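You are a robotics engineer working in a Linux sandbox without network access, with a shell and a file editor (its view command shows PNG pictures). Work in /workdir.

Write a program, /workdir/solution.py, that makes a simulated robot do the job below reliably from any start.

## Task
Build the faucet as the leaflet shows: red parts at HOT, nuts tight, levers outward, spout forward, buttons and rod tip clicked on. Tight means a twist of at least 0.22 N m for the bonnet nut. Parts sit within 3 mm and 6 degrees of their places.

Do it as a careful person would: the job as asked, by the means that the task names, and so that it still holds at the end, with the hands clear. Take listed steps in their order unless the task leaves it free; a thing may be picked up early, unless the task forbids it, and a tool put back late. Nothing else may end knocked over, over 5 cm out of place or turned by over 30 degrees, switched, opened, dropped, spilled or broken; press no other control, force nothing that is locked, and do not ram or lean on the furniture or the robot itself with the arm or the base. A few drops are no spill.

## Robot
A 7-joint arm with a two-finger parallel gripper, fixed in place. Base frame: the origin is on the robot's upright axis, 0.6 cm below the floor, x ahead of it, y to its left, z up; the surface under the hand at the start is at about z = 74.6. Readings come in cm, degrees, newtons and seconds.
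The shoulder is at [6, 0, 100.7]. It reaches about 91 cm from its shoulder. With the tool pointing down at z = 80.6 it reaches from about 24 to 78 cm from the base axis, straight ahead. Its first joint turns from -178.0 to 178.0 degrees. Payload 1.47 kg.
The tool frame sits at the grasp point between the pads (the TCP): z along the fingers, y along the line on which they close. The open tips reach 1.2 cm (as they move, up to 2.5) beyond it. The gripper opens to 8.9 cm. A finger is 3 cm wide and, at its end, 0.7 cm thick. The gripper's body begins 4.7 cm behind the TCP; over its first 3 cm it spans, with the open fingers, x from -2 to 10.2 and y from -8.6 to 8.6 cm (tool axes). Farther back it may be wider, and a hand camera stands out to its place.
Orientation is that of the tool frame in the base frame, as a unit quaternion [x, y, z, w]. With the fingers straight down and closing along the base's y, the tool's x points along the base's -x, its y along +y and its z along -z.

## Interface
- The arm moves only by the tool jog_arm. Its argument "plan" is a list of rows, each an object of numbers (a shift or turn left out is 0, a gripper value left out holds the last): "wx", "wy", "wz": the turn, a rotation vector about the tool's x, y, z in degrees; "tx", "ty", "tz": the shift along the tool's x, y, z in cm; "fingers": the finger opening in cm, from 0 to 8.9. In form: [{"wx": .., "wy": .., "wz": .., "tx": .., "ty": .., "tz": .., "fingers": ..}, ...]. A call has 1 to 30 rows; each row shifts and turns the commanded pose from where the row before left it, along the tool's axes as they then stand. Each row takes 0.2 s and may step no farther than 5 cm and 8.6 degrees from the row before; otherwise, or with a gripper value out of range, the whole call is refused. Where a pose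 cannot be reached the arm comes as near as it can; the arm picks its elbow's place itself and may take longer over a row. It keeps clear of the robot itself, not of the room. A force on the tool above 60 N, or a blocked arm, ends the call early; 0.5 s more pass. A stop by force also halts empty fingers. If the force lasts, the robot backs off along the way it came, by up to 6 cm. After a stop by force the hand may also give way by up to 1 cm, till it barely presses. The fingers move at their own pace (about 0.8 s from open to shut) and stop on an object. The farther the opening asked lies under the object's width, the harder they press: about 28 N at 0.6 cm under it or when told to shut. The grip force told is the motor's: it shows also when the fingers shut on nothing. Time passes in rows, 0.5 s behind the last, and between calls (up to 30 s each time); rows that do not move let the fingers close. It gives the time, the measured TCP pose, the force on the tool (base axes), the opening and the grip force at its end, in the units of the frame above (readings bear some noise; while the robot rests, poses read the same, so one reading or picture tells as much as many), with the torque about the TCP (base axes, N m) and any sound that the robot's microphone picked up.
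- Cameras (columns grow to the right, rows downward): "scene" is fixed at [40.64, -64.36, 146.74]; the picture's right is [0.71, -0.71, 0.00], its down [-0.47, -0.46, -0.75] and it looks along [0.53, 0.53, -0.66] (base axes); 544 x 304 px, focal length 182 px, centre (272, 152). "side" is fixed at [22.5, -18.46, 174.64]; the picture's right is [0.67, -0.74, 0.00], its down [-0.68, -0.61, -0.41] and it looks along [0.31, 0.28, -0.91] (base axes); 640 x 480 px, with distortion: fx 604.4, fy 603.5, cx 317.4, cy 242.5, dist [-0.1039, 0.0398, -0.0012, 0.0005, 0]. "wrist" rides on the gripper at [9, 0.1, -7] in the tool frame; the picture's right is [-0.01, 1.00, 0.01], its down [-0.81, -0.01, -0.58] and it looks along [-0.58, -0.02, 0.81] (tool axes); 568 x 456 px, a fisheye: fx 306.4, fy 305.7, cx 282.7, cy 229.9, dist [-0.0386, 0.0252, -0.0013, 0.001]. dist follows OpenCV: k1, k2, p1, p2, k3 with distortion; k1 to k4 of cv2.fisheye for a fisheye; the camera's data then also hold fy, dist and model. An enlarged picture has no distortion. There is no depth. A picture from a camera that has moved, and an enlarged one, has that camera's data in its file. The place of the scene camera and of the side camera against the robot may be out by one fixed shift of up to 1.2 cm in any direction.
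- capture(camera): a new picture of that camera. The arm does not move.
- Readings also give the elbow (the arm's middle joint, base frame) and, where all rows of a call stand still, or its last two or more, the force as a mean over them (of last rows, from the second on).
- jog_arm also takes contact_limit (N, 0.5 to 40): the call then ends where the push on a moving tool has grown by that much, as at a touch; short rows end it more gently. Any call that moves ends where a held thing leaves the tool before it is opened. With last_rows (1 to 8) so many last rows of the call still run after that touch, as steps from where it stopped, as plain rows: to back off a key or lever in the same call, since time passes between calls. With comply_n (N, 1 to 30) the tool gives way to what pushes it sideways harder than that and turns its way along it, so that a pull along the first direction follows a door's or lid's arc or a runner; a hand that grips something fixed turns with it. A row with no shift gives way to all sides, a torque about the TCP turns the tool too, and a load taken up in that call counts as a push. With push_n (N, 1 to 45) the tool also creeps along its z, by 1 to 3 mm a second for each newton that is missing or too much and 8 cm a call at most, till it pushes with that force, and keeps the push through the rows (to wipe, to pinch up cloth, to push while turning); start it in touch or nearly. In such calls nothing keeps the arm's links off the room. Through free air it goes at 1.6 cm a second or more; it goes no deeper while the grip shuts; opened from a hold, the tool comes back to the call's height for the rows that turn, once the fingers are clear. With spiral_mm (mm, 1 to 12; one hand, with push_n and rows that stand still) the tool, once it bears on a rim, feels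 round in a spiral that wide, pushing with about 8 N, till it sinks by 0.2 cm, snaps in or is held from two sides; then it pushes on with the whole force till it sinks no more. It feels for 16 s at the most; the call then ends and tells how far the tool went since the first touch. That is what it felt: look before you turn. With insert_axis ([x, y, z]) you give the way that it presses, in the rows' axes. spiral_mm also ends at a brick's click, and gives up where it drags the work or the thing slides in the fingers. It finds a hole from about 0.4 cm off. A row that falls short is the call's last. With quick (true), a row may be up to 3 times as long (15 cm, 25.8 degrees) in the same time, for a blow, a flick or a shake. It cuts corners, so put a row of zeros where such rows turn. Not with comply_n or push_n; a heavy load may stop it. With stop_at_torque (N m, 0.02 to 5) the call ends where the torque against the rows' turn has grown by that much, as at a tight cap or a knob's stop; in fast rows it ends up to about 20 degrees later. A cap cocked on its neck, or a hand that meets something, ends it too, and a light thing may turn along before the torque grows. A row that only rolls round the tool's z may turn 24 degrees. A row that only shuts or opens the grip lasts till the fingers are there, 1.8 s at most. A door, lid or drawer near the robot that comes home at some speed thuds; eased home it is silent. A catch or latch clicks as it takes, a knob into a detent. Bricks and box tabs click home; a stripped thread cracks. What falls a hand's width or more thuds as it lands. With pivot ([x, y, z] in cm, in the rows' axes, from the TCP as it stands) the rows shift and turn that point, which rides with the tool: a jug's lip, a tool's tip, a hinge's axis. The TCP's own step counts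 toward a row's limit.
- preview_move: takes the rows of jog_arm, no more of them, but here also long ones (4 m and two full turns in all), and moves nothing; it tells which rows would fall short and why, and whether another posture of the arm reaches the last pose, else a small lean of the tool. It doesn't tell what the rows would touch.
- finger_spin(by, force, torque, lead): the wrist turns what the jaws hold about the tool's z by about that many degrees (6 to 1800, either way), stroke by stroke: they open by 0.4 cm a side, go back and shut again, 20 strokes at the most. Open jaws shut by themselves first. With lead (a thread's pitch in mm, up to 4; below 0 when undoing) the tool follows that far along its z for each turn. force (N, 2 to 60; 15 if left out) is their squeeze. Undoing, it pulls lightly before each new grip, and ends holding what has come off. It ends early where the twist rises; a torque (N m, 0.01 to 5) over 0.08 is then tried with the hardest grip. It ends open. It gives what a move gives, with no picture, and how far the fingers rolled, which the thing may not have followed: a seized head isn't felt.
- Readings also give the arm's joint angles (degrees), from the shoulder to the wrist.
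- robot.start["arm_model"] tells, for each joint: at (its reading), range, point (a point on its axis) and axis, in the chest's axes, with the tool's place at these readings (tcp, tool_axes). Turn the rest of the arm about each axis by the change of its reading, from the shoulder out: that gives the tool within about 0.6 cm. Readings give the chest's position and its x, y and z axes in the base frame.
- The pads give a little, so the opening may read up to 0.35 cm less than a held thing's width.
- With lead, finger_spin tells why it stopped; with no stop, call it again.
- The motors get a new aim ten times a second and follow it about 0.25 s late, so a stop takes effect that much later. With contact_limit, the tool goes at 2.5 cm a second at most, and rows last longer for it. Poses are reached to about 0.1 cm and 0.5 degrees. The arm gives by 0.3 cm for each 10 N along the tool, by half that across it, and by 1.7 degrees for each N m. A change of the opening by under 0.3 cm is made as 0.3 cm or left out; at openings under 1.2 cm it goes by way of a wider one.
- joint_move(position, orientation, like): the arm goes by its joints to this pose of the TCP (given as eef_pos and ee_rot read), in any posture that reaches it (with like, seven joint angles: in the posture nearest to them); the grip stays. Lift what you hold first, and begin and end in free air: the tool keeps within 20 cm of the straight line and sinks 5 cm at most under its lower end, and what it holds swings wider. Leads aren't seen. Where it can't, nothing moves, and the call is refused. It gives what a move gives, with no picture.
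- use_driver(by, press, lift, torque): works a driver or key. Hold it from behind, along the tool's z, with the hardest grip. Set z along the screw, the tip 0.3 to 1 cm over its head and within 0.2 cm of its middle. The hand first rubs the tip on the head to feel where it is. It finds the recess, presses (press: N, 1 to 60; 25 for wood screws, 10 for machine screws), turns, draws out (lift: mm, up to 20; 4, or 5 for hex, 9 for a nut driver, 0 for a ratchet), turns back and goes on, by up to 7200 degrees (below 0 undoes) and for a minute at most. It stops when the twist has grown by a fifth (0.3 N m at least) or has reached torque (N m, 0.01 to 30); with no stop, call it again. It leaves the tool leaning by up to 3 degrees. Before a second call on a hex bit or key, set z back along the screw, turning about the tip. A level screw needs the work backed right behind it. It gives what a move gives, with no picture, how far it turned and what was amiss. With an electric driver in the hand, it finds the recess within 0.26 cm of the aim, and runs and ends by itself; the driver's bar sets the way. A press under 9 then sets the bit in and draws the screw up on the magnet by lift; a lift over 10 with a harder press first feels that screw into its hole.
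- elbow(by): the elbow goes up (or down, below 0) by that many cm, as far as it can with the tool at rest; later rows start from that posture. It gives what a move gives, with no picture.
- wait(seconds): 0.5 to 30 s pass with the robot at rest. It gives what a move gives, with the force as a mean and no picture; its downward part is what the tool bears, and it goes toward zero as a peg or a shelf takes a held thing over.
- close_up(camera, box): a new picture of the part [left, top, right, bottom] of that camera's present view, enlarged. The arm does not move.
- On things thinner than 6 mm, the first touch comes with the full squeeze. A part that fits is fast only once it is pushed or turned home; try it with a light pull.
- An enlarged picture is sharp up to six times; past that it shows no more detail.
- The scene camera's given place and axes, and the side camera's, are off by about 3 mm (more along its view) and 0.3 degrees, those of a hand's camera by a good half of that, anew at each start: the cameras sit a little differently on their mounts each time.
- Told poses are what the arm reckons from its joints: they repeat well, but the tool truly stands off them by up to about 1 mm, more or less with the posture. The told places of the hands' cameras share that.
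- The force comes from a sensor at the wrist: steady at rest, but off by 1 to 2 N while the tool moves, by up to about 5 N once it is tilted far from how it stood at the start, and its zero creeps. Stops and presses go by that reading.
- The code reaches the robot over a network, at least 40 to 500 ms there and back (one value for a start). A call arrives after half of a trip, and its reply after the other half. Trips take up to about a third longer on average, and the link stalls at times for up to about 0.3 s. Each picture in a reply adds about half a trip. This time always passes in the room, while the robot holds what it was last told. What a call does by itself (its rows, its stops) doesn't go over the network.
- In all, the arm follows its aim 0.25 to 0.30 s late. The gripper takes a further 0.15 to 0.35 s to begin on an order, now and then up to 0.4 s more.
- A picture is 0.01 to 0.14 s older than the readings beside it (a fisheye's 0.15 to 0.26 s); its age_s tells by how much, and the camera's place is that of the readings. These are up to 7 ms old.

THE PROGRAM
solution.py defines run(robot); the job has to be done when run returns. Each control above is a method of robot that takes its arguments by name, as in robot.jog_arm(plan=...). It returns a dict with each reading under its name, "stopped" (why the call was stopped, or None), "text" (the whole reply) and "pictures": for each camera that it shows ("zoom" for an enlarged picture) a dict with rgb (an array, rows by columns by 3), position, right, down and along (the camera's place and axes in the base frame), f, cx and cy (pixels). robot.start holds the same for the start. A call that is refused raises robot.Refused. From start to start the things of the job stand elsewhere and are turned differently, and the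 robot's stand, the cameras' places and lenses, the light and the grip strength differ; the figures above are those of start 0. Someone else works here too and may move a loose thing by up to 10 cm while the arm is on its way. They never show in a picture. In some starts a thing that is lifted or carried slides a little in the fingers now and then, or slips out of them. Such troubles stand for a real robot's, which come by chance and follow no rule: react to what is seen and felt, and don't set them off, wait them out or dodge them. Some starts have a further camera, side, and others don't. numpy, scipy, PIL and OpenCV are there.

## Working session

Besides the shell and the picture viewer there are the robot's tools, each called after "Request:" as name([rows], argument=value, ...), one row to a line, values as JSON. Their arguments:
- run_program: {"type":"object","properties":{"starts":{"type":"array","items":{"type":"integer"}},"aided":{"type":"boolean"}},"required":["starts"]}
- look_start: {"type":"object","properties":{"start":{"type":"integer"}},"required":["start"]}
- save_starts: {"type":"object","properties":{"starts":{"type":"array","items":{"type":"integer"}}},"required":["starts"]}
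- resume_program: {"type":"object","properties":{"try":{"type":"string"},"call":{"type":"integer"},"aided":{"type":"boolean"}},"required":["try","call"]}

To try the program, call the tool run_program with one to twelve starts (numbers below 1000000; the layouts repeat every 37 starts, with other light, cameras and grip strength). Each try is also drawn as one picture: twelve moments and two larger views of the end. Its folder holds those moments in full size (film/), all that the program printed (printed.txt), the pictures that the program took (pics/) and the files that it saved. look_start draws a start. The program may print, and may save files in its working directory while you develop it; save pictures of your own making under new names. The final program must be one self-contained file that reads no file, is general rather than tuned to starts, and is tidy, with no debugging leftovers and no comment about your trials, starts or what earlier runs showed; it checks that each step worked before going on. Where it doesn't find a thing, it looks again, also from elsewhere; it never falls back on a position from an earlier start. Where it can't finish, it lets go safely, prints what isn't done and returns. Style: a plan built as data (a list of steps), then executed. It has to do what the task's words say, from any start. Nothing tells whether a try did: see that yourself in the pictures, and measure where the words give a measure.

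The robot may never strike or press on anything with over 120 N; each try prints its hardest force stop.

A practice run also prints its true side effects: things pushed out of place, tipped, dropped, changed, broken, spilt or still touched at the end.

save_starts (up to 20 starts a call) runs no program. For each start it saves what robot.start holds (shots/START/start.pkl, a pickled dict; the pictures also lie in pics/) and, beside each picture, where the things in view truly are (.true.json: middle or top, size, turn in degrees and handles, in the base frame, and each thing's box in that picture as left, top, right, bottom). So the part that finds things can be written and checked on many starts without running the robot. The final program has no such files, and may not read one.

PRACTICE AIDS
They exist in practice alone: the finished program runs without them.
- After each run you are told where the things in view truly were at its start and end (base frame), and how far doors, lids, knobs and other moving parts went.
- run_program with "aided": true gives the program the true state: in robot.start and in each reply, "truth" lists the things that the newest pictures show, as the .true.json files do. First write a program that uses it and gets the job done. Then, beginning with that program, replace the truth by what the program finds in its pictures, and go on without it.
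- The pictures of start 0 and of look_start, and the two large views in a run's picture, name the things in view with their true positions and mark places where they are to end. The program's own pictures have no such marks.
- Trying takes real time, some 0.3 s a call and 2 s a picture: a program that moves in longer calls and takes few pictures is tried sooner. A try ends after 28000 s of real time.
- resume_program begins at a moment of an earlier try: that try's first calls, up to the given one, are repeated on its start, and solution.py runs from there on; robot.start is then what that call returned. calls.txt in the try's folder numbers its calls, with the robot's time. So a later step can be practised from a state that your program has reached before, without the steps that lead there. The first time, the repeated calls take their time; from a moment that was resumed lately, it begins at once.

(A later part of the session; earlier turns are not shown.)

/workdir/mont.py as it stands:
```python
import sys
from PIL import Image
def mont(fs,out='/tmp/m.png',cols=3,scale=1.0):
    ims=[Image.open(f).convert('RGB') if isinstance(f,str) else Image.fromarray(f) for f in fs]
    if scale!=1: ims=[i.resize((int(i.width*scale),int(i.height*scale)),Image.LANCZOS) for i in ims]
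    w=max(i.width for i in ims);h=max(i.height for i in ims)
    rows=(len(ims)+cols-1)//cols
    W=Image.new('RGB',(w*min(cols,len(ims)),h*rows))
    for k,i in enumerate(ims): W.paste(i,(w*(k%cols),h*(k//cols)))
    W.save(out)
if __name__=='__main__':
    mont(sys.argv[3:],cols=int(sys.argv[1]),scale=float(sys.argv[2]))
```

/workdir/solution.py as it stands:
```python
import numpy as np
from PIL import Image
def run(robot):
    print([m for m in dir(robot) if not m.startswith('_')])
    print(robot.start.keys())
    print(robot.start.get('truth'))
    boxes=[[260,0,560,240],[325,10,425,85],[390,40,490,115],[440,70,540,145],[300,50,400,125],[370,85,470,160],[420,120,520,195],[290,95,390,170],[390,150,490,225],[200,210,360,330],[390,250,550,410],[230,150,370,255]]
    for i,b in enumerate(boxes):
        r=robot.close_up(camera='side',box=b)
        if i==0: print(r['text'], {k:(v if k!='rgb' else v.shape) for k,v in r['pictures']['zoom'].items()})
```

View /tmp/m.png

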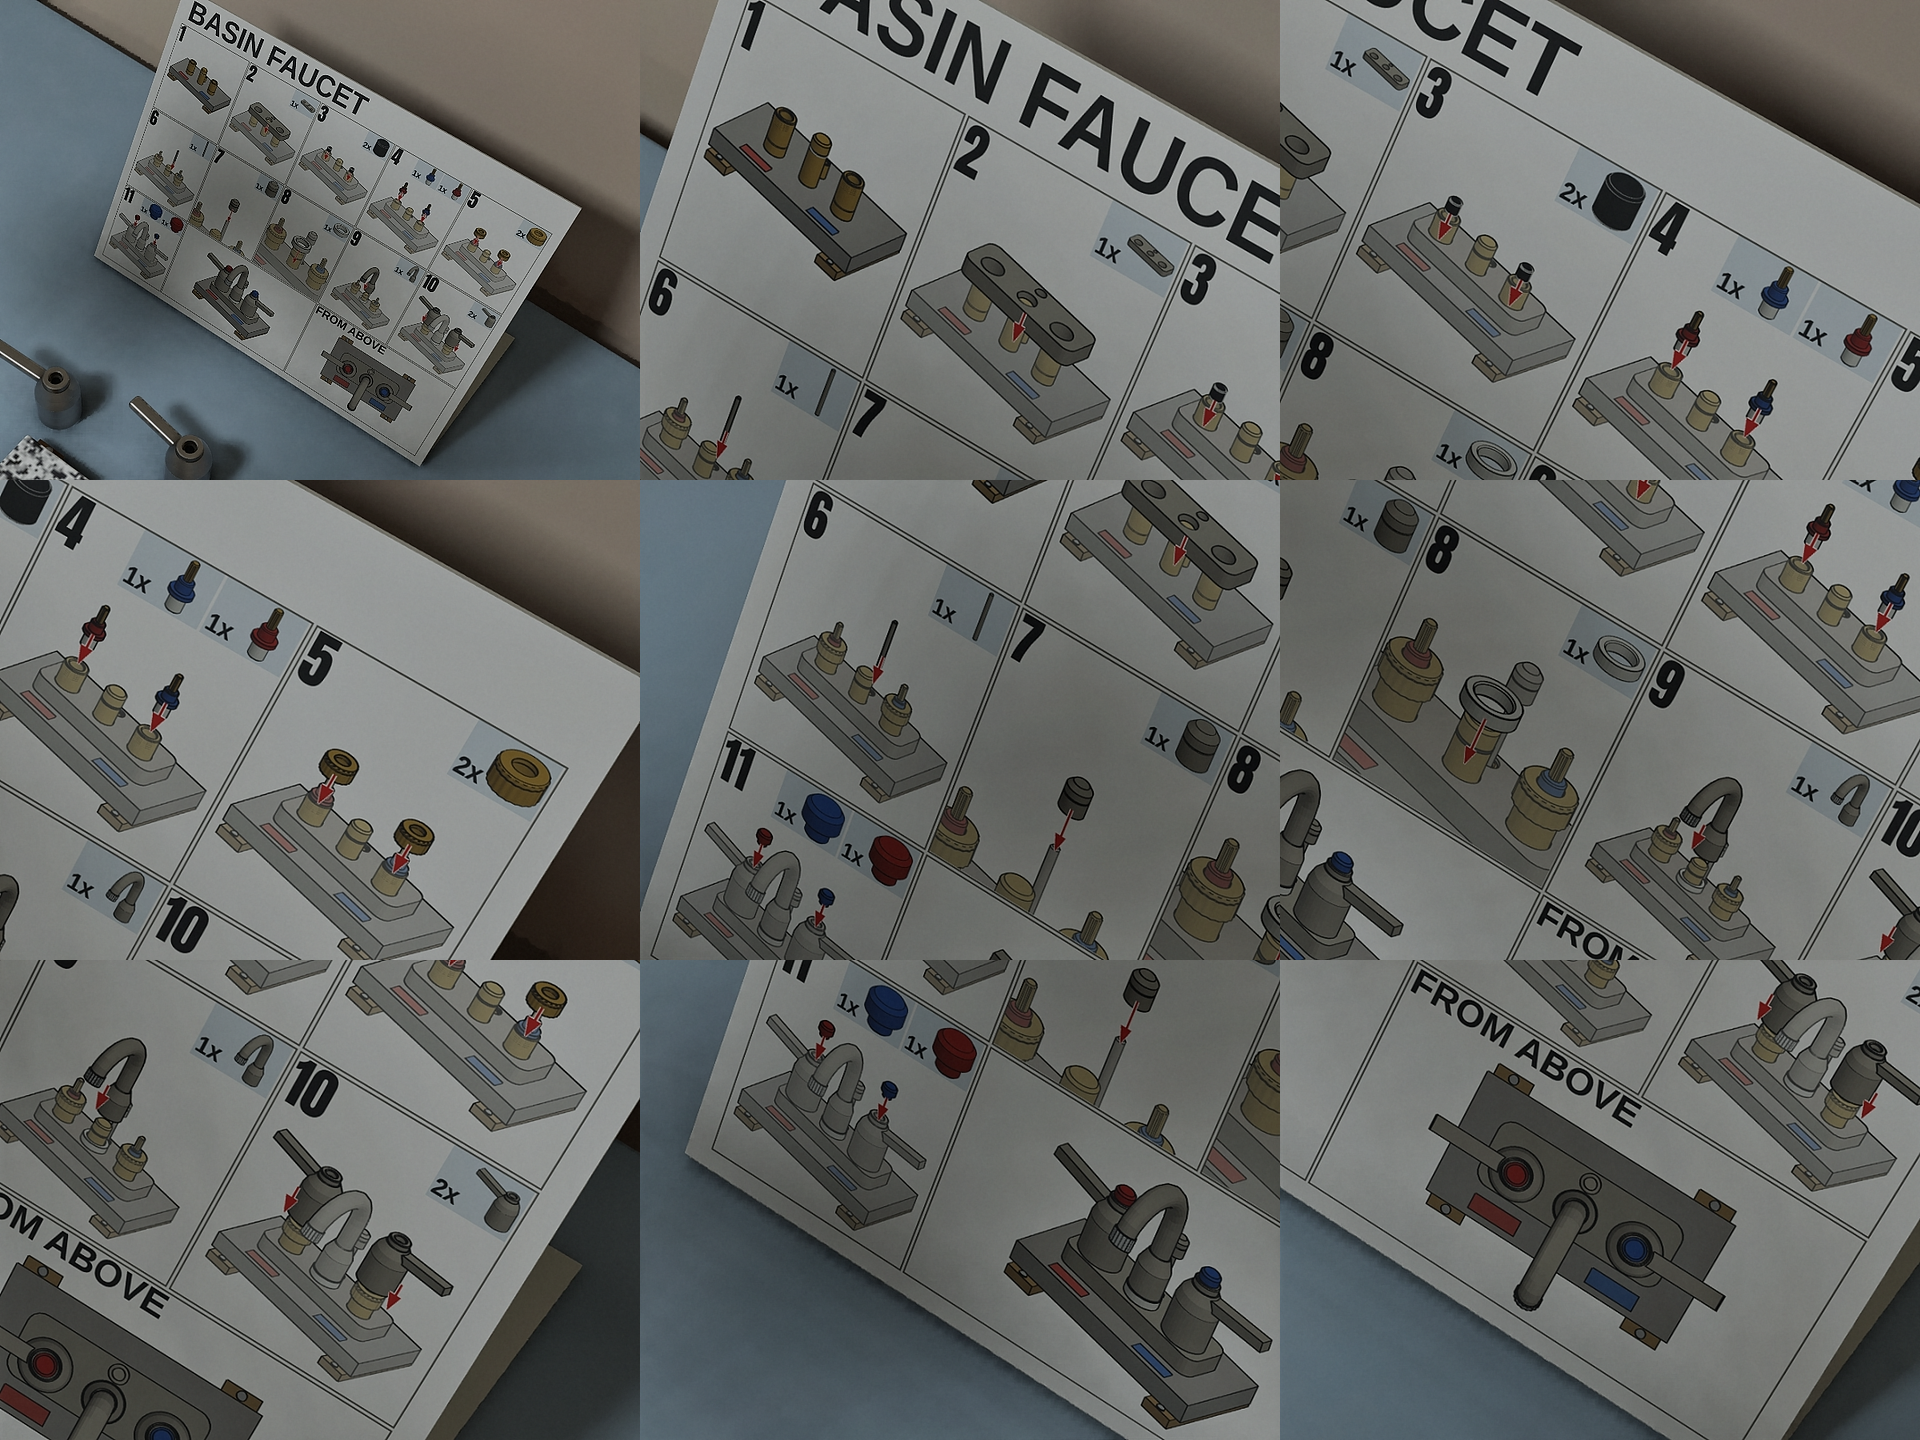

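```bash
cd /workdir; python3 mont.py 3 1 $(ls runs/004_start0/pics/*zoom*.png | tail -3)
```

```text
(no output)
```

View /tmp/m.png

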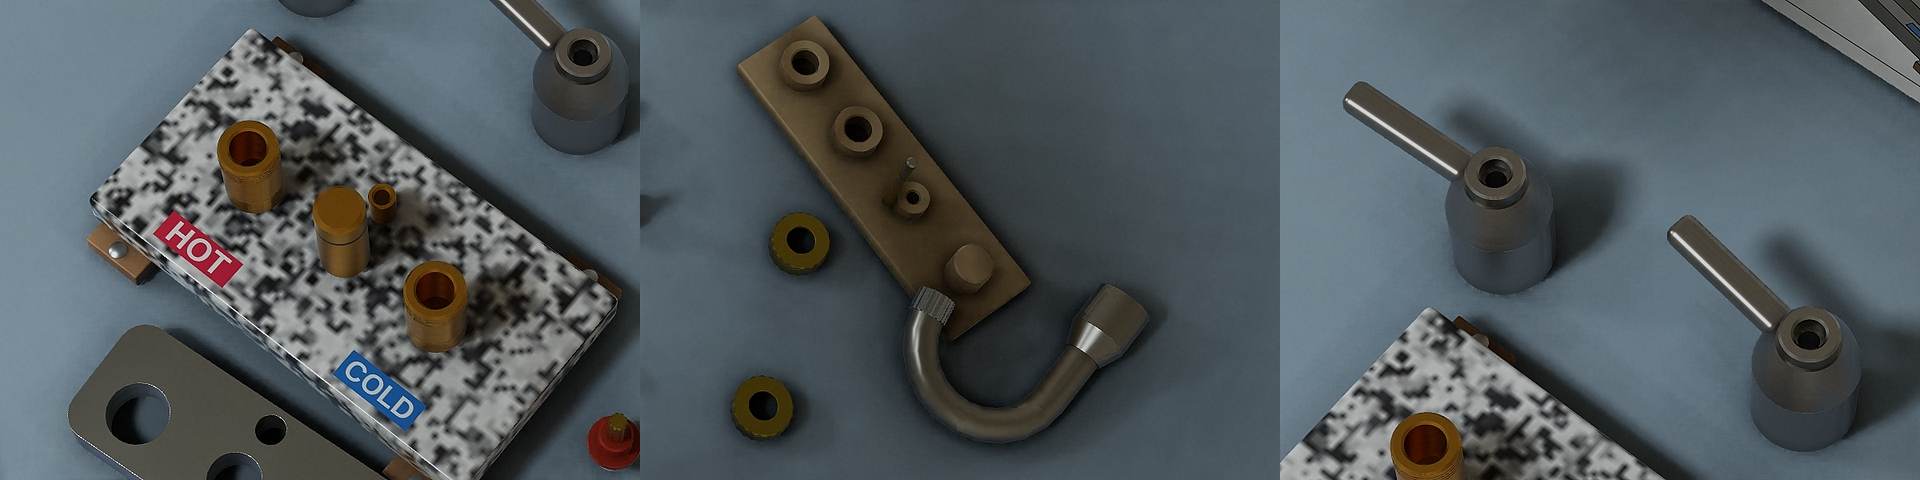

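View /workdir/runs/004_start0/film.png

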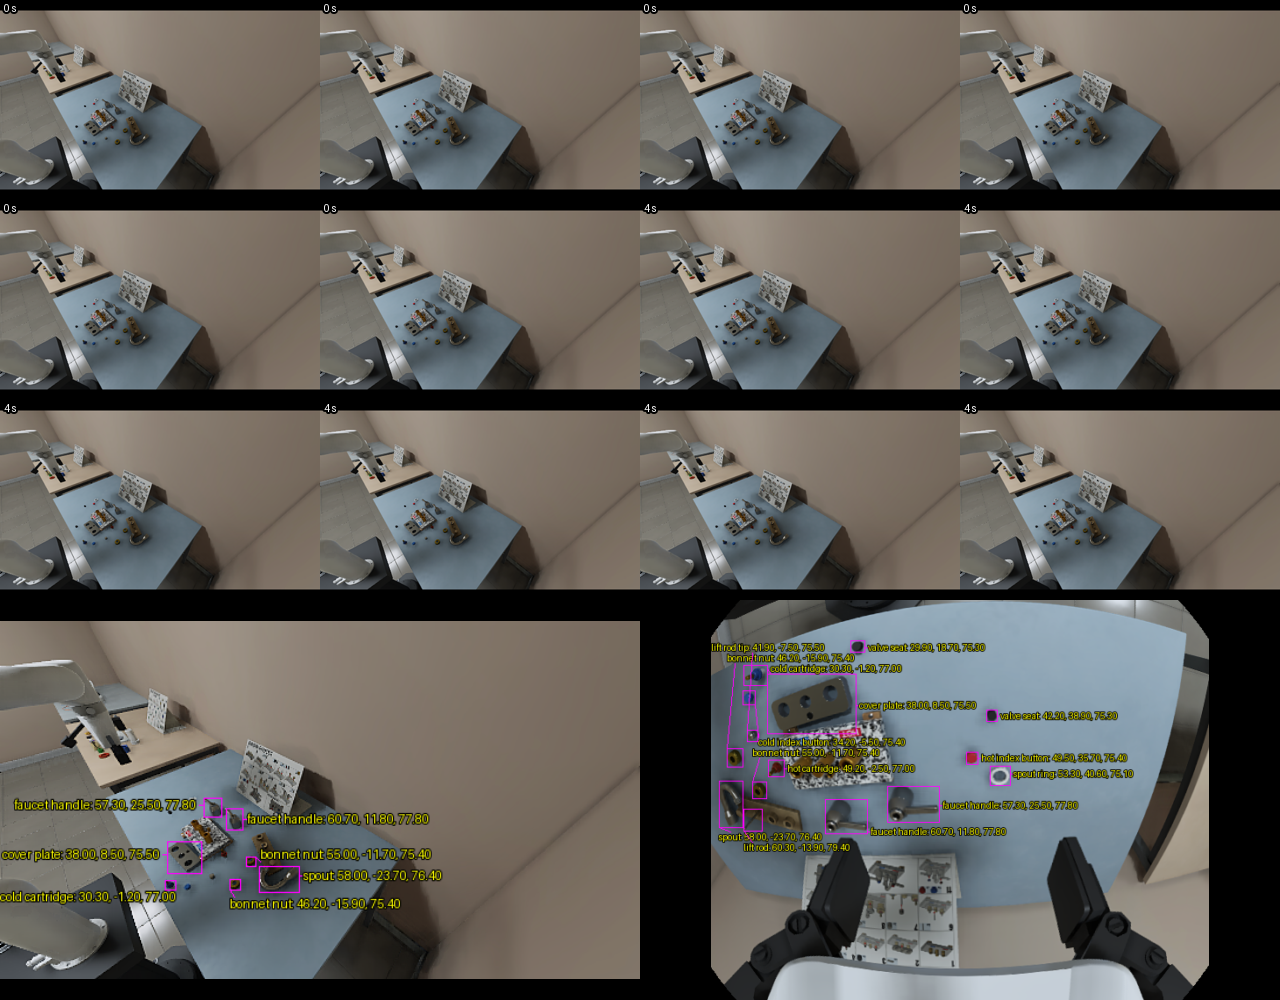

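Request:
save_starts(starts=[37,74,39,40,41,42,43,44,45,46,47,48])

```text
shots/37: start.pkl, pics/000_scene.true.json, pics/000_wrist.true.json, pics/000_side.true.json
shots/74: start.pkl, pics/000_scene.true.json, pics/000_wrist.true.json, pics/000_side.true.json
shots/39: start.pkl, pics/000_scene.true.json, pics/000_wrist.true.json, pics/000_side.true.json
shots/40: start.pkl, pics/000_scene.true.json, pics/000_wrist.true.json, pics/000_side.true.json
shots/41: start.pkl, pics/000_scene.true.json, pics/000_wrist.true.json, pics/000_side.true.json
shots/42: start.pkl, pics/000_scene.true.json, pics/000_wrist.true.json, pics/000_side.true.json
shots/43: start.pkl, pics/000_scene.true.json, pics/000_wrist.true.json, pics/000_side.true.json
shots/44: start.pkl, pics/000_scene.true.json, pics/000_wrist.true.json, pics/000_side.true.json
shots/45: start.pkl, pics/000_scene.true.json, pics/000_wrist.true.json, pics/000_side.true.json
shots/46: start.pkl, pics/000_scene.true.json, pics/000_wrist.true.json, pics/000_side.true.json
shots/47: start.pkl, pics/000_scene.true.json, pics/000_wrist.true.json, pics/000_side.true.json
shots/48: start.pkl, pics/000_scene.true.json, pics/000_wrist.true.json, pics/000_side.true.json
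```

```bash
cd /workdir; cat > tr.py <<'EOF'
import json,glob,pickle
def truth(s):
    th={}
    for f in glob.glob(f'/workdir/shots/{s}/pics/*.true.json'):
        for t in json.load(open(f))['things']:
            th[(t['name'],tuple(t['centre']))]=t
    return [t for k,t in sorted(th.items())]
def start(s): return pickle.load(open(f'/workdir/shots/{s}/start.pkl','rb'))
EOF
python3 - <<'EOF'
import sys; sys.path.insert(0,'/workdir')
from tr import *
import os, numpy as np
for s in sorted(map(int,os.listdir('/workdir/shots')),key=lambda s:(s%37,s)):
    try: d=start(s)
    except: continue
    T=truth(s)
    print(s,d['eef_pos'],d['joint angles'],list(d['pictures']),len(T),'z',min(t['foot_top_z'][0] for t in T if t['name']!='spout'), d['pictures']['wrist']['rgb'].shape, d['pictures']['wrist']['f'])
    print('    ',[(t['name'],t['centre'],t['tilt'],t['yaw'],t['size']) for t in T if t['tilt']!=0 or t['name']=='cover plate'], 'far',[(t['name'],round(np.hypot(t['centre'][0]-6,t['centre'][1]))) for t in T if not 24<np.hypot(t['centre'][0]-6,t['centre'][1])<70])
EOF
```

```text
0 [39.05, 34.06, 108.71] [45.7, -0.7, 0.1, 98.0, 0.0, 82.7, -134.2] ['scene', 'wrist', 'side'] 15 z 74.6 (456, 568, 3) 306.4
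     [('cover plate', [38.0, 8.5, 75.5], 0, -82.0, [15.6, 5.8, 1.8]), ('spout', [58.0, -23.7, 76.4], 96, 55.0, [3.2, 10.8, 12.4])] far []
37 [41.88, -21.89, 111.19] [-42.3, -10.8, 9.5, 104.5, 1.8, 86.2, 147.0] ['scene', 'wrist', 'side'] 16 z 74.6 (456, 568, 3) 309.0
     [('cover plate', [38.1, 8.5, 75.5], 0, -82.0, [15.6, 5.8, 1.8]), ('spout', [58.4, -23.1, 76.4], 96, 59.0, [3.2, 10.8, 12.4])] far []
74 [40.86, -26.09, 111.21] [-36.2, -7.8, -0.6, 101.6, -0.1, 86.2, 143.3] ['scene', 'wrist', 'side'] 16 z 74.6 (456, 568, 3) 325.1
     [('cover plate', [38.1, 8.5, 75.5], 0, -82.0, [15.6, 5.8, 1.8]), ('spout', [58.0, -23.6, 76.4], 96, 56.0, [3.2, 10.8, 12.4])] far []
2 [39.6, 35.84, 109.38] [45.5, 2.7, 1.4, 92.9, 0.0, 84.3, -133.2] ['scene', 'wrist', 'side'] 16 z 73.0 (456, 568, 3) 303.9
     [('cover plate', [26.0, 38.4, 73.9], 0, -61.0, [15.6, 5.8, 1.8]), ('spout', [60.0, 26.3, 74.3], 94, 20.0, [3.2, 10.8, 12.4])] far [('faucet handle', 80), ('faucet handle', 70), ('hot cartridge', 71)]
39 [45.47, 8.43, 102.07] [54.6, -18.5, -37.4, 122.7, -11.6, 72.5, -157.7] ['scene', 'wrist', 'side'] 16 z 73.0 (456, 568, 3) 313.3
     [('cover plate', [26.0, 38.3, 73.9], 0, -60.0, [15.6, 5.8, 1.8]), ('spout', [59.9, 26.1, 74.3], 94, 19.0, [3.2, 10.8, 12.4])] far [('faucet handle', 80), ('faucet handle', 70), ('hot cartridge', 71)]
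3 [41.8, -14.15, 107.57] [-35.9, -18.6, 12.0, 117.4, 3.8, 80.9, 154.9] ['scene', 'wrist', 'side'] 16 z 73.7 (456, 568, 3) 315.0
     [('cover plate', [31.5, 0.1, 74.6], 0, -88.0, [15.6, 5.8, 1.8]), ('spout', [49.4, -27.8, 75.3], 90, 78.0, [3.2, 10.8, 12.4])] far []
40 [39.02, -24.92, 105.37] [-38.7, -12.8, 1.5, 116.2, 0.3, 76.6, 142.6] ['scene', 'wrist', 'side'] 16 z 73.7 (456, 568, 3) 310.0
     [('cover plate', [31.5, 0.1, 74.6], 0, -88.0, [15.6, 5.8, 1.8]), ('spout', [49.4, -27.8, 75.3], 90, 75.0, [3.2, 10.8, 12.4])] far []
4 [14.69, 33.54, 103.25] [76.2, -25.8, -0.6, 130.9, -0.2, 75.0, -104.3] ['scene', 'wrist', 'side'] 15 z 74.0 (456, 568, 3) 319.5
     [('cover plate', [25.5, 28.1, 74.9], 0, -19.0, [15.6, 5.8, 1.8]), ('spout', [57.1, 23.1, 75.3], 94, -145.0, [3.2, 10.8, 12.4])] far []
41 [23.61, 38.05, 101.08] [65.3, -11.1, -0.1, 121.6, 0.0, 69.5, -114.8] ['scene', 'wrist', 'side'] 16 z 74.0 (456, 568, 3) 331.6
     [('cover plate', [25.5, 28.1, 74.9], 0, -19.0, [15.6, 5.8, 1.8]), ('spout', [56.9, 23.0, 75.3], 94, -146.0, [3.2, 10.8, 12.4])] far []
5 [37.57, 11.16, 104.43] [70.3, -38.2, -37.8, 129.7, -22.4, 82.7, -138.1] ['scene', 'wrist', 'side'] 16 z 74.7 (456, 568, 3) 299.8
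     [('cover plate', [18.2, 36.7, 75.6], 0, -77.0, [15.6, 5.8, 1.8]), ('spout', [79.5, 37.9, 76.0], 94, 5.0, [3.2, 10.8, 12.4])] far [('cold index button', 76), ('spout', 83)]
42 [31.05, 38.28, 109.83] [55.1, -3.8, 1.6, 99.7, 0.1, 84.2, -123.3] ['scene', 'wrist', 'side'] 15 z 74.7 (456, 568, 3) 314.7
     [('cover plate', [18.2, 36.7, 75.6], 0, -77.0, [15.6, 5.8, 1.8]), ('spout', [79.1, 37.4, 76.0], 94, 8.0, [3.2, 10.8, 12.4])] far [('cold index button', 76), ('spout', 82)]
6 [15.96, 50.76, 107.46] [78.7, 7.7, 0.2, 90.0, -0.1, 82.3, -101.1] ['scene', 'wrist', 'side'] 15 z 73.4 (456, 568, 3) 311.4
     [('cover plate', [41.3, 21.3, 74.3], 0, 105.0, [15.6, 5.8, 1.8]), ('spout', [75.6, 15.2, 74.8], 94, -64.0, [3.2, 10.8, 12.4])] far [('cold cartridge', 72), ('faucet handle', 71), ('lift rod', 76), ('lift rod tip', 74), ('spout', 71)]
43 [9.99, 45.09, 109.29] [84.0, -4.9, 0.9, 101.6, 0.1, 83.2, -95.1] ['scene', 'wrist', 'side'] 15 z 73.4 (456, 568, 3) 300.6
     [('cover plate', [41.3, 21.3, 74.3], 0, 105.0, [15.6, 5.8, 1.8]), ('spout', [75.5, 15.1, 74.8], 94, -62.0, [3.2, 10.8, 12.4])] far [('cold cartridge', 72), ('faucet handle', 71), ('lift rod', 76), ('lift rod tip', 74), ('spout', 71)]
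7 [20.61, 35.21, 108.87] [68.4, -18.6, -0.7, 115.8, -0.3, 82.9, -112.2] ['scene', 'wrist', 'side'] 15 z 74.1 (456, 568, 3) 319.1
     [('cover plate', [32.8, 31.5, 75.0], 0, -98.0, [15.6, 5.8, 1.8]), ('spout', [82.2, 24.7, 75.5], 94, 101.0, [3.2, 10.8, 12.4])] far [('spout', 80), ('spout ring', 75)]
44 [41.73, 20.0, 106.86] [68.1, -16.7, -33.3, 114.3, -9.2, 79.8, -142.5] ['scene', 'wrist', 'side'] 16 z 74.1 (456, 568, 3) 315.9
     [('cover plate', [32.8, 31.5, 75.0], 0, -98.0, [15.6, 5.8, 1.8]), ('spout', [82.2, 24.6, 75.5], 94, 100.0, [3.2, 10.8, 12.4])] far [('spout', 80), ('spout ring', 75)]
8 [30.47, 43.18, 106.39] [59.7, 3.4, 0.8, 97.1, -0.1, 79.6, -119.6] ['scene', 'wrist', 'side'] 15 z 74.0 (456, 568, 3) 302.2
     [('cover plate', [38.0, 28.2, 74.9], 0, -92.0, [15.6, 5.8, 1.8]), ('spout', [73.3, 18.0, 75.5], 87, -17.0, [3.2, 10.8, 12.4])] far [('cold cartridge', 72), ('faucet handle', 70), ('spout ring', 72)]
45 [37.88, 10.02, 111.81] [67.7, -35.1, -33.8, 116.8, -18.7, 93.3, -142.2] ['scene', 'wrist', 'side'] 15 z 74.0 (456, 568, 3) 317.5
     [('cover plate', [38.0, 28.2, 74.9], 0, -92.0, [15.6, 5.8, 1.8]), ('spout', [73.3, 18.1, 75.5], 87, -16.0, [3.2, 10.8, 12.4]), ('spout ring', [76.7, 14.9, 74.5], 1, 150.0, [3.4, 3.4, 0.9])] far [('cold cartridge', 72), ('faucet handle', 70), ('spout ring', 72)]
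9 [27.07, 29.88, 108.27] [54.0, -21.8, 0.6, 119.4, 0.2, 82.4, -125.4] ['scene', 'wrist', 'side'] 15 z 73.9 (456, 568, 3) 299.5
     [('cover plate', [32.6, 33.6, 74.8], 0, 144.0, [15.6, 5.8, 1.8]), ('spout', [68.0, 19.0, 75.2], 94, -117.0, [3.2, 10.8, 12.4])] far [('faucet handle', 80), ('lift rod', 70)]
46 [36.48, 14.24, 109.68] [69.0, -33.5, -31.1, 120.7, -16.6, 88.9, -137.4] ['scene', 'wrist', 'side'] 15 z 73.9 (456, 568, 3) 286.8
     [('cover plate', [32.6, 33.6, 74.8], 0, 144.0, [15.6, 5.8, 1.8]), ('spout', [68.0, 18.9, 75.2], 94, -118.0, [3.2, 10.8, 12.4])] far [('faucet handle', 80), ('lift rod', 70)]
10 [45.3, 23.35, 100.85] [30.8, -3.8, 0.0, 114.4, 0.0, 69.4, -149.2] ['scene', 'wrist', 'side'] 15 z 73.7 (456, 568, 3) 316.2
     [('cover plate', [48.3, -7.4, 74.6], 0, 80.0, [15.6, 5.8, 1.8]), ('spout', [58.3, -61.4, 75.0], 94, -152.0, [3.2, 10.8, 12.4])] far [('cold cartridge', 77), ('lift rod', 71), ('spout', 81)]
47 [42.96, -6.46, 101.02] [71.8, -52.2, -58.3, 126.1, -42.3, 88.6, -151.6] ['scene', 'wrist', 'side'] 15 z 73.7 (456, 568, 3) 304.3
     [('cover plate', [48.3, -7.4, 74.6], 0, 80.0, [15.6, 5.8, 1.8]), ('spout', [60.3, -59.9, 75.0], 94, -154.0, [3.2, 10.8, 12.4])] far [('cold cartridge', 77), ('lift rod', 71), ('spout', 81)]
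11 [37.67, 10.55, 110.3] [68.3, -35.8, -34.2, 119.7, -19.2, 91.1, -141.0] ['scene', 'wrist', 'side'] 15 z 73.1 (456, 568, 3) 310.2
     [('cover plate', [24.0, 33.1, 74.0], 0, -4.0, [15.6, 5.8, 1.8]), ('spout', [77.4, 13.4, 74.4], 94, -169.0, [3.2, 10.8, 12.4])] far [('cold cartridge', 71), ('faucet handle', 70), ('spout', 73)]
48 [37.51, 15.78, 101.13] [64.9, -29.2, -31.7, 132.7, -15.6, 73.4, -138.9] ['scene', 'wrist', 'side'] 16 z 73.1 (456, 568, 3) 306.3
     [('cover plate', [24.0, 33.1, 74.0], 0, -4.0, [15.6, 5.8, 1.8]), ('spout', [78.1, 13.0, 74.4], 94, -163.0, [3.2, 10.8, 12.4])] far [('cold cartridge', 71), ('faucet handle', 70), ('parts block', 70), ('spout', 73)]
```

```bash
mkdir -p /workdir/dev; cd /workdir; cat > dev/x0.py <<'EOF'
import numpy as np, time, pickle
from scipy.spatial.transform import Rotation as Rot
def Rz(d): return Rot.from_euler('z',d,degrees=True).as_matrix()
def Ry(d): return Rot.from_euler('y',d,degrees=True).as_matrix()
def Rx(d): return Rot.from_euler('x',d,degrees=True).as_matrix()
DOWN=np.diag([-1.,1,-1])
class A:
    def __init__(s,robot):
        s.r=robot; s.last=robot.start
    @property
    def p(s): return np.array(s.last['eef_pos'],float)
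    @property
    def R(s): return Rot.from_quat(s.last['ee_rot']).as_matrix()
    def call(s,name,**k):
        t=time.time()
        r=getattr(s.r,name)(**k)
        if 'eef_pos' in r: s.last=r
        s.dt=time.time()-t
        return r
    def rows(s,p,R,step=4.,ang=8.,n=None):
        p0,R0=s.p,s.R
        rv=Rot.from_matrix(R0.T@R).as_rotvec()
        if n is None: n=int(max(1,np.ceil(np.linalg.norm(p-p0)/step),np.ceil(np.degrees(np.linalg.norm(rv))/ang)))
        out=[]
        for i in range(n):
            Ri=R0@Rot.from_rotvec(rv*i/n).as_matrix()
            t=Ri.T@(p-p0)/n; w=np.degrees(rv)/n
            out.append(dict(tx=float(t[0]),ty=float(t[1]),tz=float(t[2]),wx=float(w[0]),wy=float(w[1]),wz=float(w[2])))
        return out
    def go(s,p,R=None,f=None,step=4.,ang=8.,**k):
        R=s.R if R is None else R
        rows=s.rows(np.array(p,float),R,step,ang)
        if f is not None: rows[0]['fingers']=f
        for i in range(0,len(rows),30):
            r=s.call('jog_arm',plan=rows[i:i+30],**k)
            if r['stopped']: break
        e=s.p-p; er=np.degrees(Rot.from_matrix(s.R@R.T).as_rotvec())
        print('go',np.round(p,2),'err',np.round(e,2),np.round(er,2),'F',r['force'],'w',r['grip_width'],r['grasp_force'],'stop',r['stopped'],'dt %.1f'%s.dt,r['joint angles'])
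        return r
EOF
cat dev/x0.py - > solution.py <<'EOF'
def run(robot):
    a=A(robot)
    r=a.go([45,30,100],DOWN)
    print(r['text'],r.keys(),list(r['pictures']))
    r=a.go([45,30,100],DOWN)
    r=a.go([45,30,100],DOWN)
    r=a.call('jog_arm',plan=[{}]); print(r['eef_pos'],r['ee_rot'])
    r=a.call('jog_arm',plan=[{},{},{}]); print(r['text'])
    r=a.call('preview_move',plan=[{'tx':-50}]); print(r)
    r=a.call('capture',camera='wrist'); print(r['text'],a.dt,r.keys())
    r=a.call('close_up',camera='wrist',box=[0,0,568,456]); print(r['text'],a.dt,{k:(v if k!='rgb' else v.shape) for k,v in r['pictures']['zoom'].items()})
    r=a.call('close_up',camera='wrist',box=[100,0,468,280]); print(r['text'],a.dt,{k:(v if k!='rgb' else v.shape) for k,v in r['pictures']['zoom'].items()})
    r=a.call('close_up',camera='wrist',box=[230,20,330,100]); print(r['text'],a.dt,{k:(v if k!='rgb' else v.shape) for k,v in r['pictures']['zoom'].items()})
    for f in [6,4,2,0]:
        r=a.call('jog_arm',plan=[{'fingers':f}]); print(r['grip_width'],r['grasp_force'],r['time_s'])
        r=a.call('capture',camera='wrist')
    r=a.call('joint_move',position=[45,-30,105],orientation=list(Rot.from_matrix(Rz(-45)@DOWN).as_quat())); print(r['text'],a.dt)
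    for yaw in [-45,0,45]:
        a.go([55,-45,128],Rz(yaw)@Ry(-45)@DOWN)
        r=a.call('capture',camera='scene')
EOF
```

```text
(no output)
```

Request:
run_program(starts=[0])

```text
start 0: the program ran to its end; ended at 24 s after 25 calls; force stops 0; side effects: none; picture: runs/006_start0/film.png
truly, at the start (base frame, cm): cover plate middle [38.0, 8.5, 75.5], turned -82.0 degrees; valve seat middle [29.9, 18.7, 75.3], turned -37.0 degrees; hot cartridge middle [49.2, -2.5, 77.0], turned -77.0 degrees; faucet handle middle [60.7, 11.8, 77.8], turned 87.0 degrees; valve seat middle [42.2, 38.9, 75.3], turned -45.0 degrees; cold cartridge middle [30.3, -1.2, 77.0], turned 158.0 degrees; faucet handle middle [57.3, 25.5, 77.8], turned 98.0 degrees; spout ring middle [53.3, 40.6, 75.1], turned -180.0 degrees; spout middle [58.0, -23.7, 76.4], turned 55.0 degrees; lift rod middle [60.3, -13.9, 79.4], turned -73.0 degrees; bonnet nut middle [55.0, -11.7, 75.4], turned 31.0 degrees; hot index button middle [49.5, 35.7, 75.4], turned -88.0 degrees; bonnet nut middle [46.2, -15.9, 75.4], turned 176.0 degrees; cold index button middle [34.2, -5.5, 75.4], turned -28.0 degrees; lift rod tip middle [41.9, -7.5, 75.5], turned -19.0 degrees
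truly, at the end (base frame, cm): cover plate middle [38.0, 8.5, 75.5], turned -82.0 degrees; valve seat middle [29.9, 18.7, 75.3], turned -37.0 degrees; hot cartridge middle [49.2, -2.5, 77.0], turned -77.0 degrees; faucet handle middle [60.7, 11.8, 77.8], turned 87.0 degrees; valve seat middle [42.2, 38.9, 75.3], turned -45.0 degrees; cold cartridge middle [30.3, -1.2, 77.0], turned 158.0 degrees; faucet handle middle [57.3, 25.5, 77.8], turned 98.0 degrees; spout ring middle [53.3, 40.6, 75.1], turned -180.0 degrees; spout middle [58.0, -23.7, 76.4], turned 55.0 degrees; lift rod middle [60.3, -13.9, 79.4], turned -73.0 degrees; bonnet nut middle [55.0, -11.7, 75.4], turned 31.0 degrees; hot index button middle [49.5, 35.7, 75.4], turned -88.0 degrees; bonnet nut middle [46.2, -15.9, 75.4], turned 176.0 degrees; cold index button middle [34.2, -5.5, 75.4], turned -28.0 degrees; lift rod tip middle [41.9, -7.5, 75.5], turned -19.0 degrees
-3.4, 107.7, 0.2, 69.1, -142.1]
elbow: [11.41, 4.29, 129.69]
joints allow a turn about the tool's z of: [310.0, -30.0]
chest position: [0.0, 0.0, 100.7]
chest axes: [[1.0, 0.0, 0.0], [0.0, 1.0, 0.0], [0.0, 0.0, 1.0]]
{'stopped': None, 'text': 'would fall short: row 1 (row 1: the arm is stretched; short by 28.0 cm and 0.0 degrees; no clear posture reaches the last pose from here)', 'would fall short': 'row 1 (row 1: the arm is stretched; short by 28.0 cm and 0.0 degrees; no clear posture reaches the last pose from here)', 'pictures': {}}
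taken 0.9772100448608398 dict_keys(['stopped', 'text', 'taken', 'pictures'])
0.43 times; it has an f, cx and cy of its own 0.872809648513794 {'position': array([ 36.03,  30.36, 107.02]), 'right': array([ 0.02  ,  0.9997, -0.0092]), 'down': array([ 0.8136, -0.0108,  0.5814]), 'along': array([ 0.5811, -0.0191, -0.8136]), 'f': 132.4, 'cx': 283.8, 'cy': 283.8, 'age_s': 0.191, 'rgb': (568, 568, 3)}
1.00 times; it has an f, cx and cy of its own 0.956913948059082 {'position': array([ 36.03,  30.36, 107.03]), 'right': array([ 0.02  ,  0.9997, -0.0092]), 'down': array([ 0.8136, -0.0108,  0.5814]), 'along': array([ 0.5811, -0.0191, -0.8136]), 'f': 307.8, 'cx': 281.0, 'cy': 432.5, 'age_s': 0.18, 'rgb': (568, 568, 3)}
4.62 times; it has an f, cx and cy of its own 0.7681005001068115 {'position': array([ 36.03,  30.36, 107.02]), 'right': array([ 0.02  ,  0.9997, -0.0092]), 'down': array([ 0.8136, -0.0108,  0.5814]), 'along': array([ 0.5811, -0.0191, -0.8136]), 'f': 1414.2, 'cx': 299.3, 'cy': 1204.4, 'age_s': 0.191, 'rgb': (568, 568, 3)}
6.0 0.0 8.3
3.99 0.1 10.0
2.01 0.0 11.6
0.0 22.8 13.4
time_s: 17.7
eef_pos: [44.96, -30.01, 105.04]
ee_rot: [0.383, 0.924, 0.001, 0.001]
force: [-0.4, 0.1, -0.1]
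torque: [-0.02, -0.07, 0.01]
grip_width: 0.0
grasp_force: 22.9
joint angles: [-114.3, 25.5, 92.1, 99.3, -25.5, 82.5, -153.3]
elbow: [5.7, -13.49, 127.18]
chest position: [0.0, 0.0, 100.7]
chest axes: [[1.0, -0.0001, 0.0], [0.0001, 1.0, 0.0], [0.0, 0.0, 1.0]] 2.5481057167053223
go [ 55 -45 128] err [ 0.17  0.06 -0.11] [0.11 0.2  0.1 ] F [0.3, 0.4, -0.5] w 0.0 22.4 stop None dt 1.5 [-95.8, 27.2, 79.1, 70.3, -43.7, 60.6, -157.2]
go [ 55 -45 128] err [0.1  0.06 0.04] [ -0.12  -0.26 -19.87] F [0.1, 0.7, -0.6] w 0.0 21.9 stop None dt 1.0 [-91.5, 59.7, 118.4, 63.0, -75.0, 81.4, -175.6]
go [ 55 -45 128] err [-0.02  0.02  0.03] [-5.00e-02 -2.70e-01 -6.45e+01] F [-0.6, -0.4, -0.6] w 0.0 22.6 stop None dt 0.7 [-85.5, 67.5, 131.1, 62.5, -90.3, 90.7, -175.1]
```

```bash
cd /workdir; head -c 2200 runs/006_start0/printed.txt; ls runs/006_start0/pics | grep png;  python3 mont.py 4 0.8 $(ls runs/006_start0/pics/*.png | grep -v 000_ | head -8)
```

```text
go [ 45  30 100] err [-0.05 -0.03 -0.03] [0.   0.11 0.11] F [-0.2, -0.1, 0.2] w 8.88 0.0 stop None dt 0.7 [40.9, 3.2, -3.4, 107.8, 0.3, 69.2, -142.7]
time_s: 1.3
eef_pos: [44.95, 29.97, 99.97]
ee_rot: [-0.001, 1.0, 0.0, -0.001]
force: [-0.2, -0.1, 0.2]
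torque: [0.02, -0.03, 0.0]
grip_width: 8.88
grasp_force: 0.0
joint angles: [40.9, 3.2, -3.4, 107.8, 0.3, 69.2, -142.7]
elbow: [11.4, 4.2, 129.7]
joints allow a turn about the tool's z of: [310.0, -30.0]
chest position: [0.0, 0.0, 100.7]
chest axes: [[1.0, 0.0, 0.0], [0.0, 1.0, 0.0], [0.0, 0.0, 1.0]] dict_keys(['stopped', 'text', 'time_s', 'eef_pos', 'ee_rot', 'force', 'torque', 'grip_width', 'grasp_force', 'joint angles', 'elbow', "joints allow a turn about the tool's z of", 'chest position', 'chest axes', 'pictures']) []
go [ 45  30 100] err [ 0.06 -0.02  0.01] [0.   0.   0.11] F [-0.4, -0.1, -0.2] w 8.88 0.0 stop None dt 0.5 [40.8, 3.2, -3.4, 107.7, 0.2, 69.1, -142.7]
go [ 45  30 100] err [-0.01  0.08  0.02] [ 0.    0.   -0.46] F [-0.4, 0.1, -0.1] w 8.88 0.0 stop None dt 0.5 [40.9, 3.2, -3.4, 107.7, 0.2, 69.1, -142.0]
[45.0, 30.07, 100.02] [0.003, 1.0, 0.0, 0.0]
time_s: 5.3
eef_pos: [45.0, 30.07, 100.01]
ee_rot: [0.003, 1.0, 0.0, 0.0]
force: [-0.3, 0.0, -0.2]
mean force: [-0.36, 0.09, -0.19]
torque: [0.0, -0.05, 0.0]
grip_width: 8.88
grasp_force: 0.1
joint angles: [40.9, 3.2, -3.4, 107.7, 0.2, 69.1, -142.1]
elbow: [11.41, 4.29, 129.69]
joints allow a turn about the tool's z of: [310.0, -30.0]
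chest position: [0.0, 0.0, 100.7]
chest axes: [[1.0, 0.0, 0.0], [0.0, 1.0, 0.0], [0.0, 0.0, 1.0]]
{'stopped': None, 'text': 'would fall short: row 1 (row 1: the arm is stretched; short by 28.0 cm and 0.0 degrees; no clear posture reaches the last pose from here)', 'would fall short': 'row 1 (row 1: the arm is stretched; short by 28.0 cm and 0.0 degrees; no clear posture reaches the last pose from here)', 'pictures': {}}
taken 0.9772100448608398 dict_keys(['stopped', 'text', 'taken', 'pictures'])
0.43 times; it has an f, cx and cy of its own 0.872809648513794 {'position': array([ 36.03,  30.36, 107.02]), 'right': array([ 0.02  ,  0.9997, -0.0092]), 'down': array([ 0.8136, -0.0108,  0.5814]), 'along': array([ 0.5811, -0.0191,000_scene.png
000_side.png
000_wrist.png
008_wrist.png
009_zoom.png
010_zoom.png
011_zoom.png
013_wrist.png
015_wrist.png
018_wrist.png
020_wrist.png
024_scene.png
026_scene.png
028_scene.png
```

View /tmp/m.png

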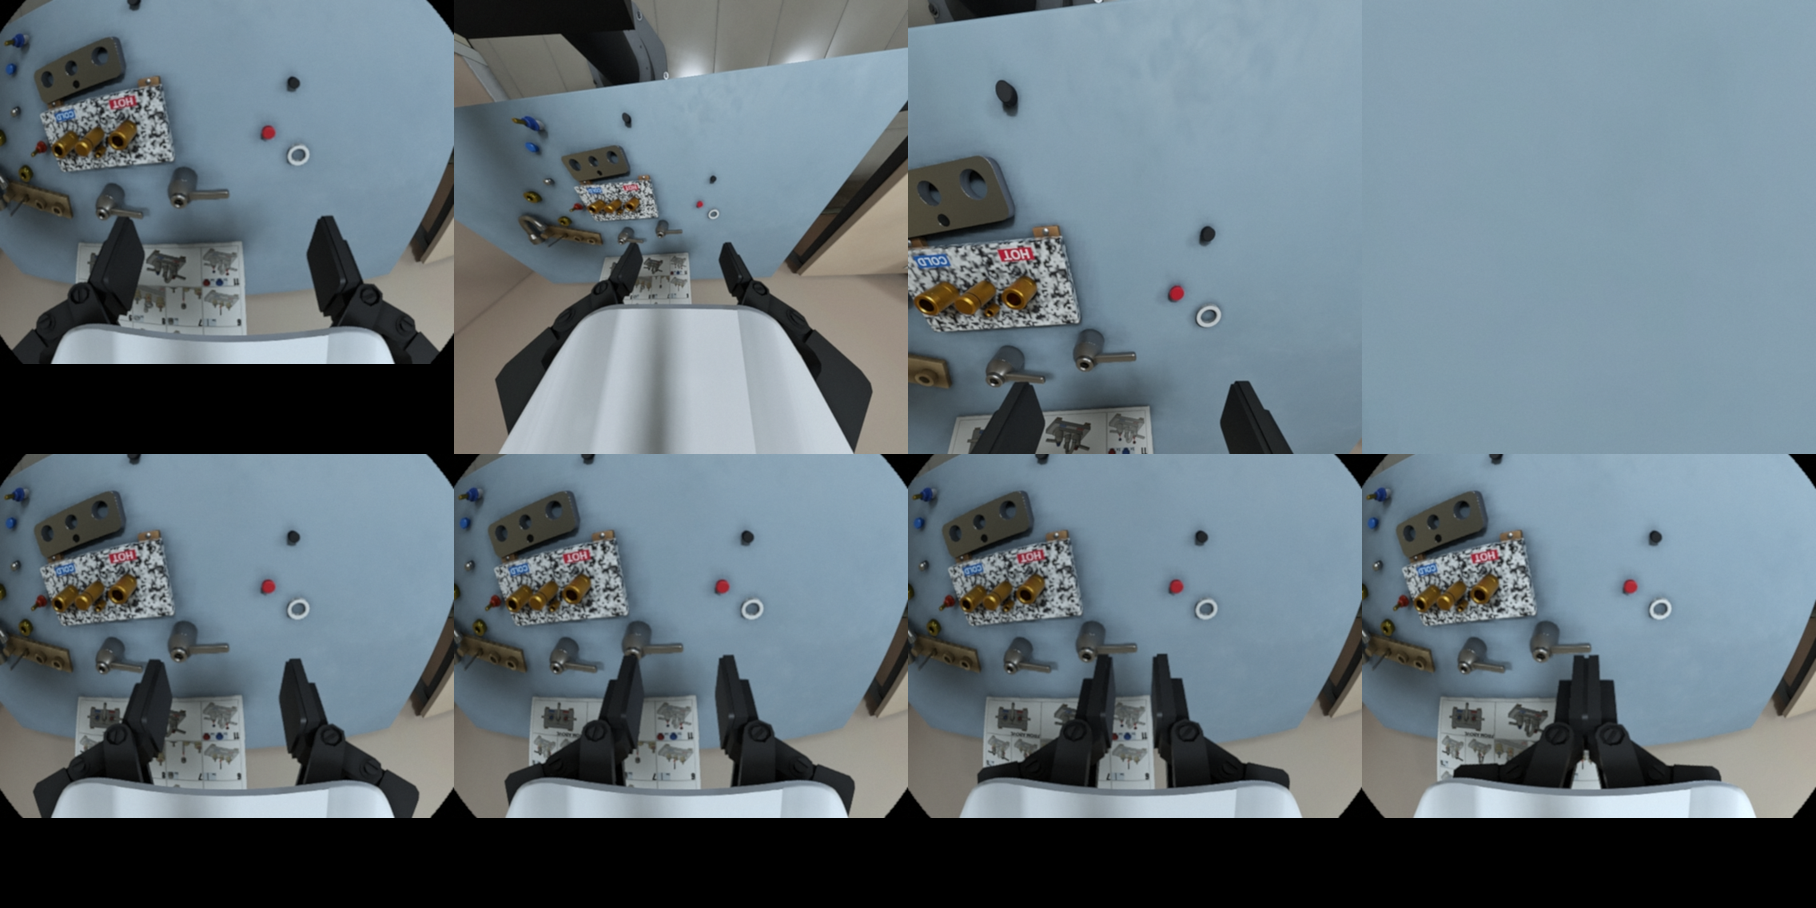

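```bash
cd /workdir; cat >> dev/x0.py <<'EOF'
def tip(w): return 1.2+5.5*np.sqrt(1-((3.5465-(8.9-w)/2)/5.5)**2)-4.204
def proj(c,P):
    d=np.array(P)-c['position']; x,y,z=d@c['right'],d@c['down'],d@c['along']
    if c.get('model')=='fisheye':
        r=np.hypot(x,y); th=np.arctan2(r,z); k=c['dist']
        t=th*(1+k[0]*th**2+k[1]*th**4+k[2]*th**6+k[3]*th**8)
        return np.array([c['cx']+c['f']*t*x/r,c['cy']+c['fy']*t*y/r])
    return np.array([c['cx']+c['f']*x/z,c['cy']+c['f']*y/z])
LOG=[]
def wristcam(a):
    s=a.r.start; c=dict(s['pictures']['wrist']); R0=Rot.from_quat(s['ee_rot']).as_matrix(); D=a.R@R0.T
    c['position']=a.p+D@(c['position']-s['eef_pos'])
    for k in ('right','down','along'): c[k]=D@c[k]
    return c
def zoom(a,cam,P,half,tag):
    c=wristcam(a) if cam=='wrist' else a.r.start['pictures'][cam]
    u=proj(c,P); h=half*c['f']/np.linalg.norm(P-c['position'])
    try: r=a.call('close_up',camera=cam,box=[float(u[0]-h),float(u[1]-h),float(u[0]+h),float(u[1]+h)])
    except a.r.Refused as e:
        print('refused',e); return
    LOG.append((tag,r['pictures']['zoom'],a.p,a.R,a.last['grip_width'],r.get('truth')))
    return r
def jm(a,p,R):
    az=np.degrees(np.arctan2(p[1],p[0]-6)); yaw=np.degrees(np.arctan2(R[1,0],R[0,0]))
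    r=a.call('joint_move',position=[float(x) for x in p],orientation=[float(x) for x in Rot.from_matrix(R).as_quat()],like=[az,0,0,100,0,80,(az-yaw+180)%360-180])
    print('jm',r['eef_pos'],r['joint angles'],r['stopped'])
def D(yaw): return Rz(yaw+180)@DOWN
EOF
cat dev/x0.py - > solution.py <<'EOF'
def run(robot):
    a=A(robot)
    T={t['name']:t for t in robot.start['truth']}
    sc=robot.start['pictures']['scene']
    show=sc['position']+22*sc['along']
    # side view: tool x toward the camera
    xs=-sc['along']; zs=sc['right']; 
    Rside=np.column_stack([xs,np.cross(zs,xs),zs]); Rside=Rot.from_matrix(Rside).as_matrix()
    Rbot=Rside@Ry(65)
    jm(a,[40,20,105],D(20))
    jm(a,show,Rside)
    for f in [8.9,4,0]:
        a.call('jog_arm',plan=[{'fingers':f}])
        zoom(a,'scene',show-6*zs,11,'grip%g'%f)
    a.go(show,Rside@Rz(90)); zoom(a,'scene',show-8*zs,16,'gripy'); zoom(a,'scene',show,4,'gripy2')
    a.go(show+10*zs+8*sc['along'],Rside@Rz(90)); zoom(a,'scene',show+8*sc['along'],22,'gripy3')
    try:
      for name,w,h in [('valve seat',1.5,0.8),('hot cartridge',0.8,3.9),('bonnet nut',3.4,0.9),('spout ring',3.4,0.3),('hot index button',1.9,1.0),('lift rod tip',1.6,0.8),('faucet handle',4.3,2.5)]:
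        t=T[name]; c=np.array(t['centre']); yaw=np.degrees(np.arctan2(c[1],c[0]-6))
        if name=='faucet handle':
            c=c-2.55*Rz(t['yaw'])[:,0]; yaw=t['yaw']
        z=74.6+h+tip(w)
        jm(a,[c[0],c[1],98],D(yaw))
        a.go([c[0],c[1],z+5],D(yaw),f=w+3)
        a.go([c[0],c[1],z],D(yaw),step=1)
        zoom(a,'wrist',c,max(t['size'][1:])*0.7,name+' table')
        r=a.call('jog_arm',plan=[{'fingers':0}]); print(name,r['grip_width'],r['grasp_force'],r['force'])
        a.go([c[0],c[1],98],D(yaw))
        r=a.call('wait',seconds=0.5); print(r['force'],r['grip_width'])
        zoom(a,'wrist',a.p+[0,0,-2.5],4,name+' held')
        jm(a,show,Rside)
        off=z-c[2]
        zoom(a,'scene',a.p+a.R[:,2]*off,max(2.2,max(t['size'])*0.55),name+' side')
        a.go(show,Rbot)
        zoom(a,'scene',a.p+a.R[:,2]*off,max(2.2,max(t['size'])*0.55),name+' bottom')
        jm(a,[c[0],c[1],98],D(yaw))
        a.go([c[0],c[1],z+2],D(yaw)); a.go([c[0],c[1],z+.05],D(yaw),step=.5)
        a.call('jog_arm',plan=[{'fingers':w+2}])
        a.go([c[0],c[1],98],D(yaw))
    finally:
      pickle.dump(LOG,open('log.pkl','wb'))
EOF
```

```text
(no output)
```

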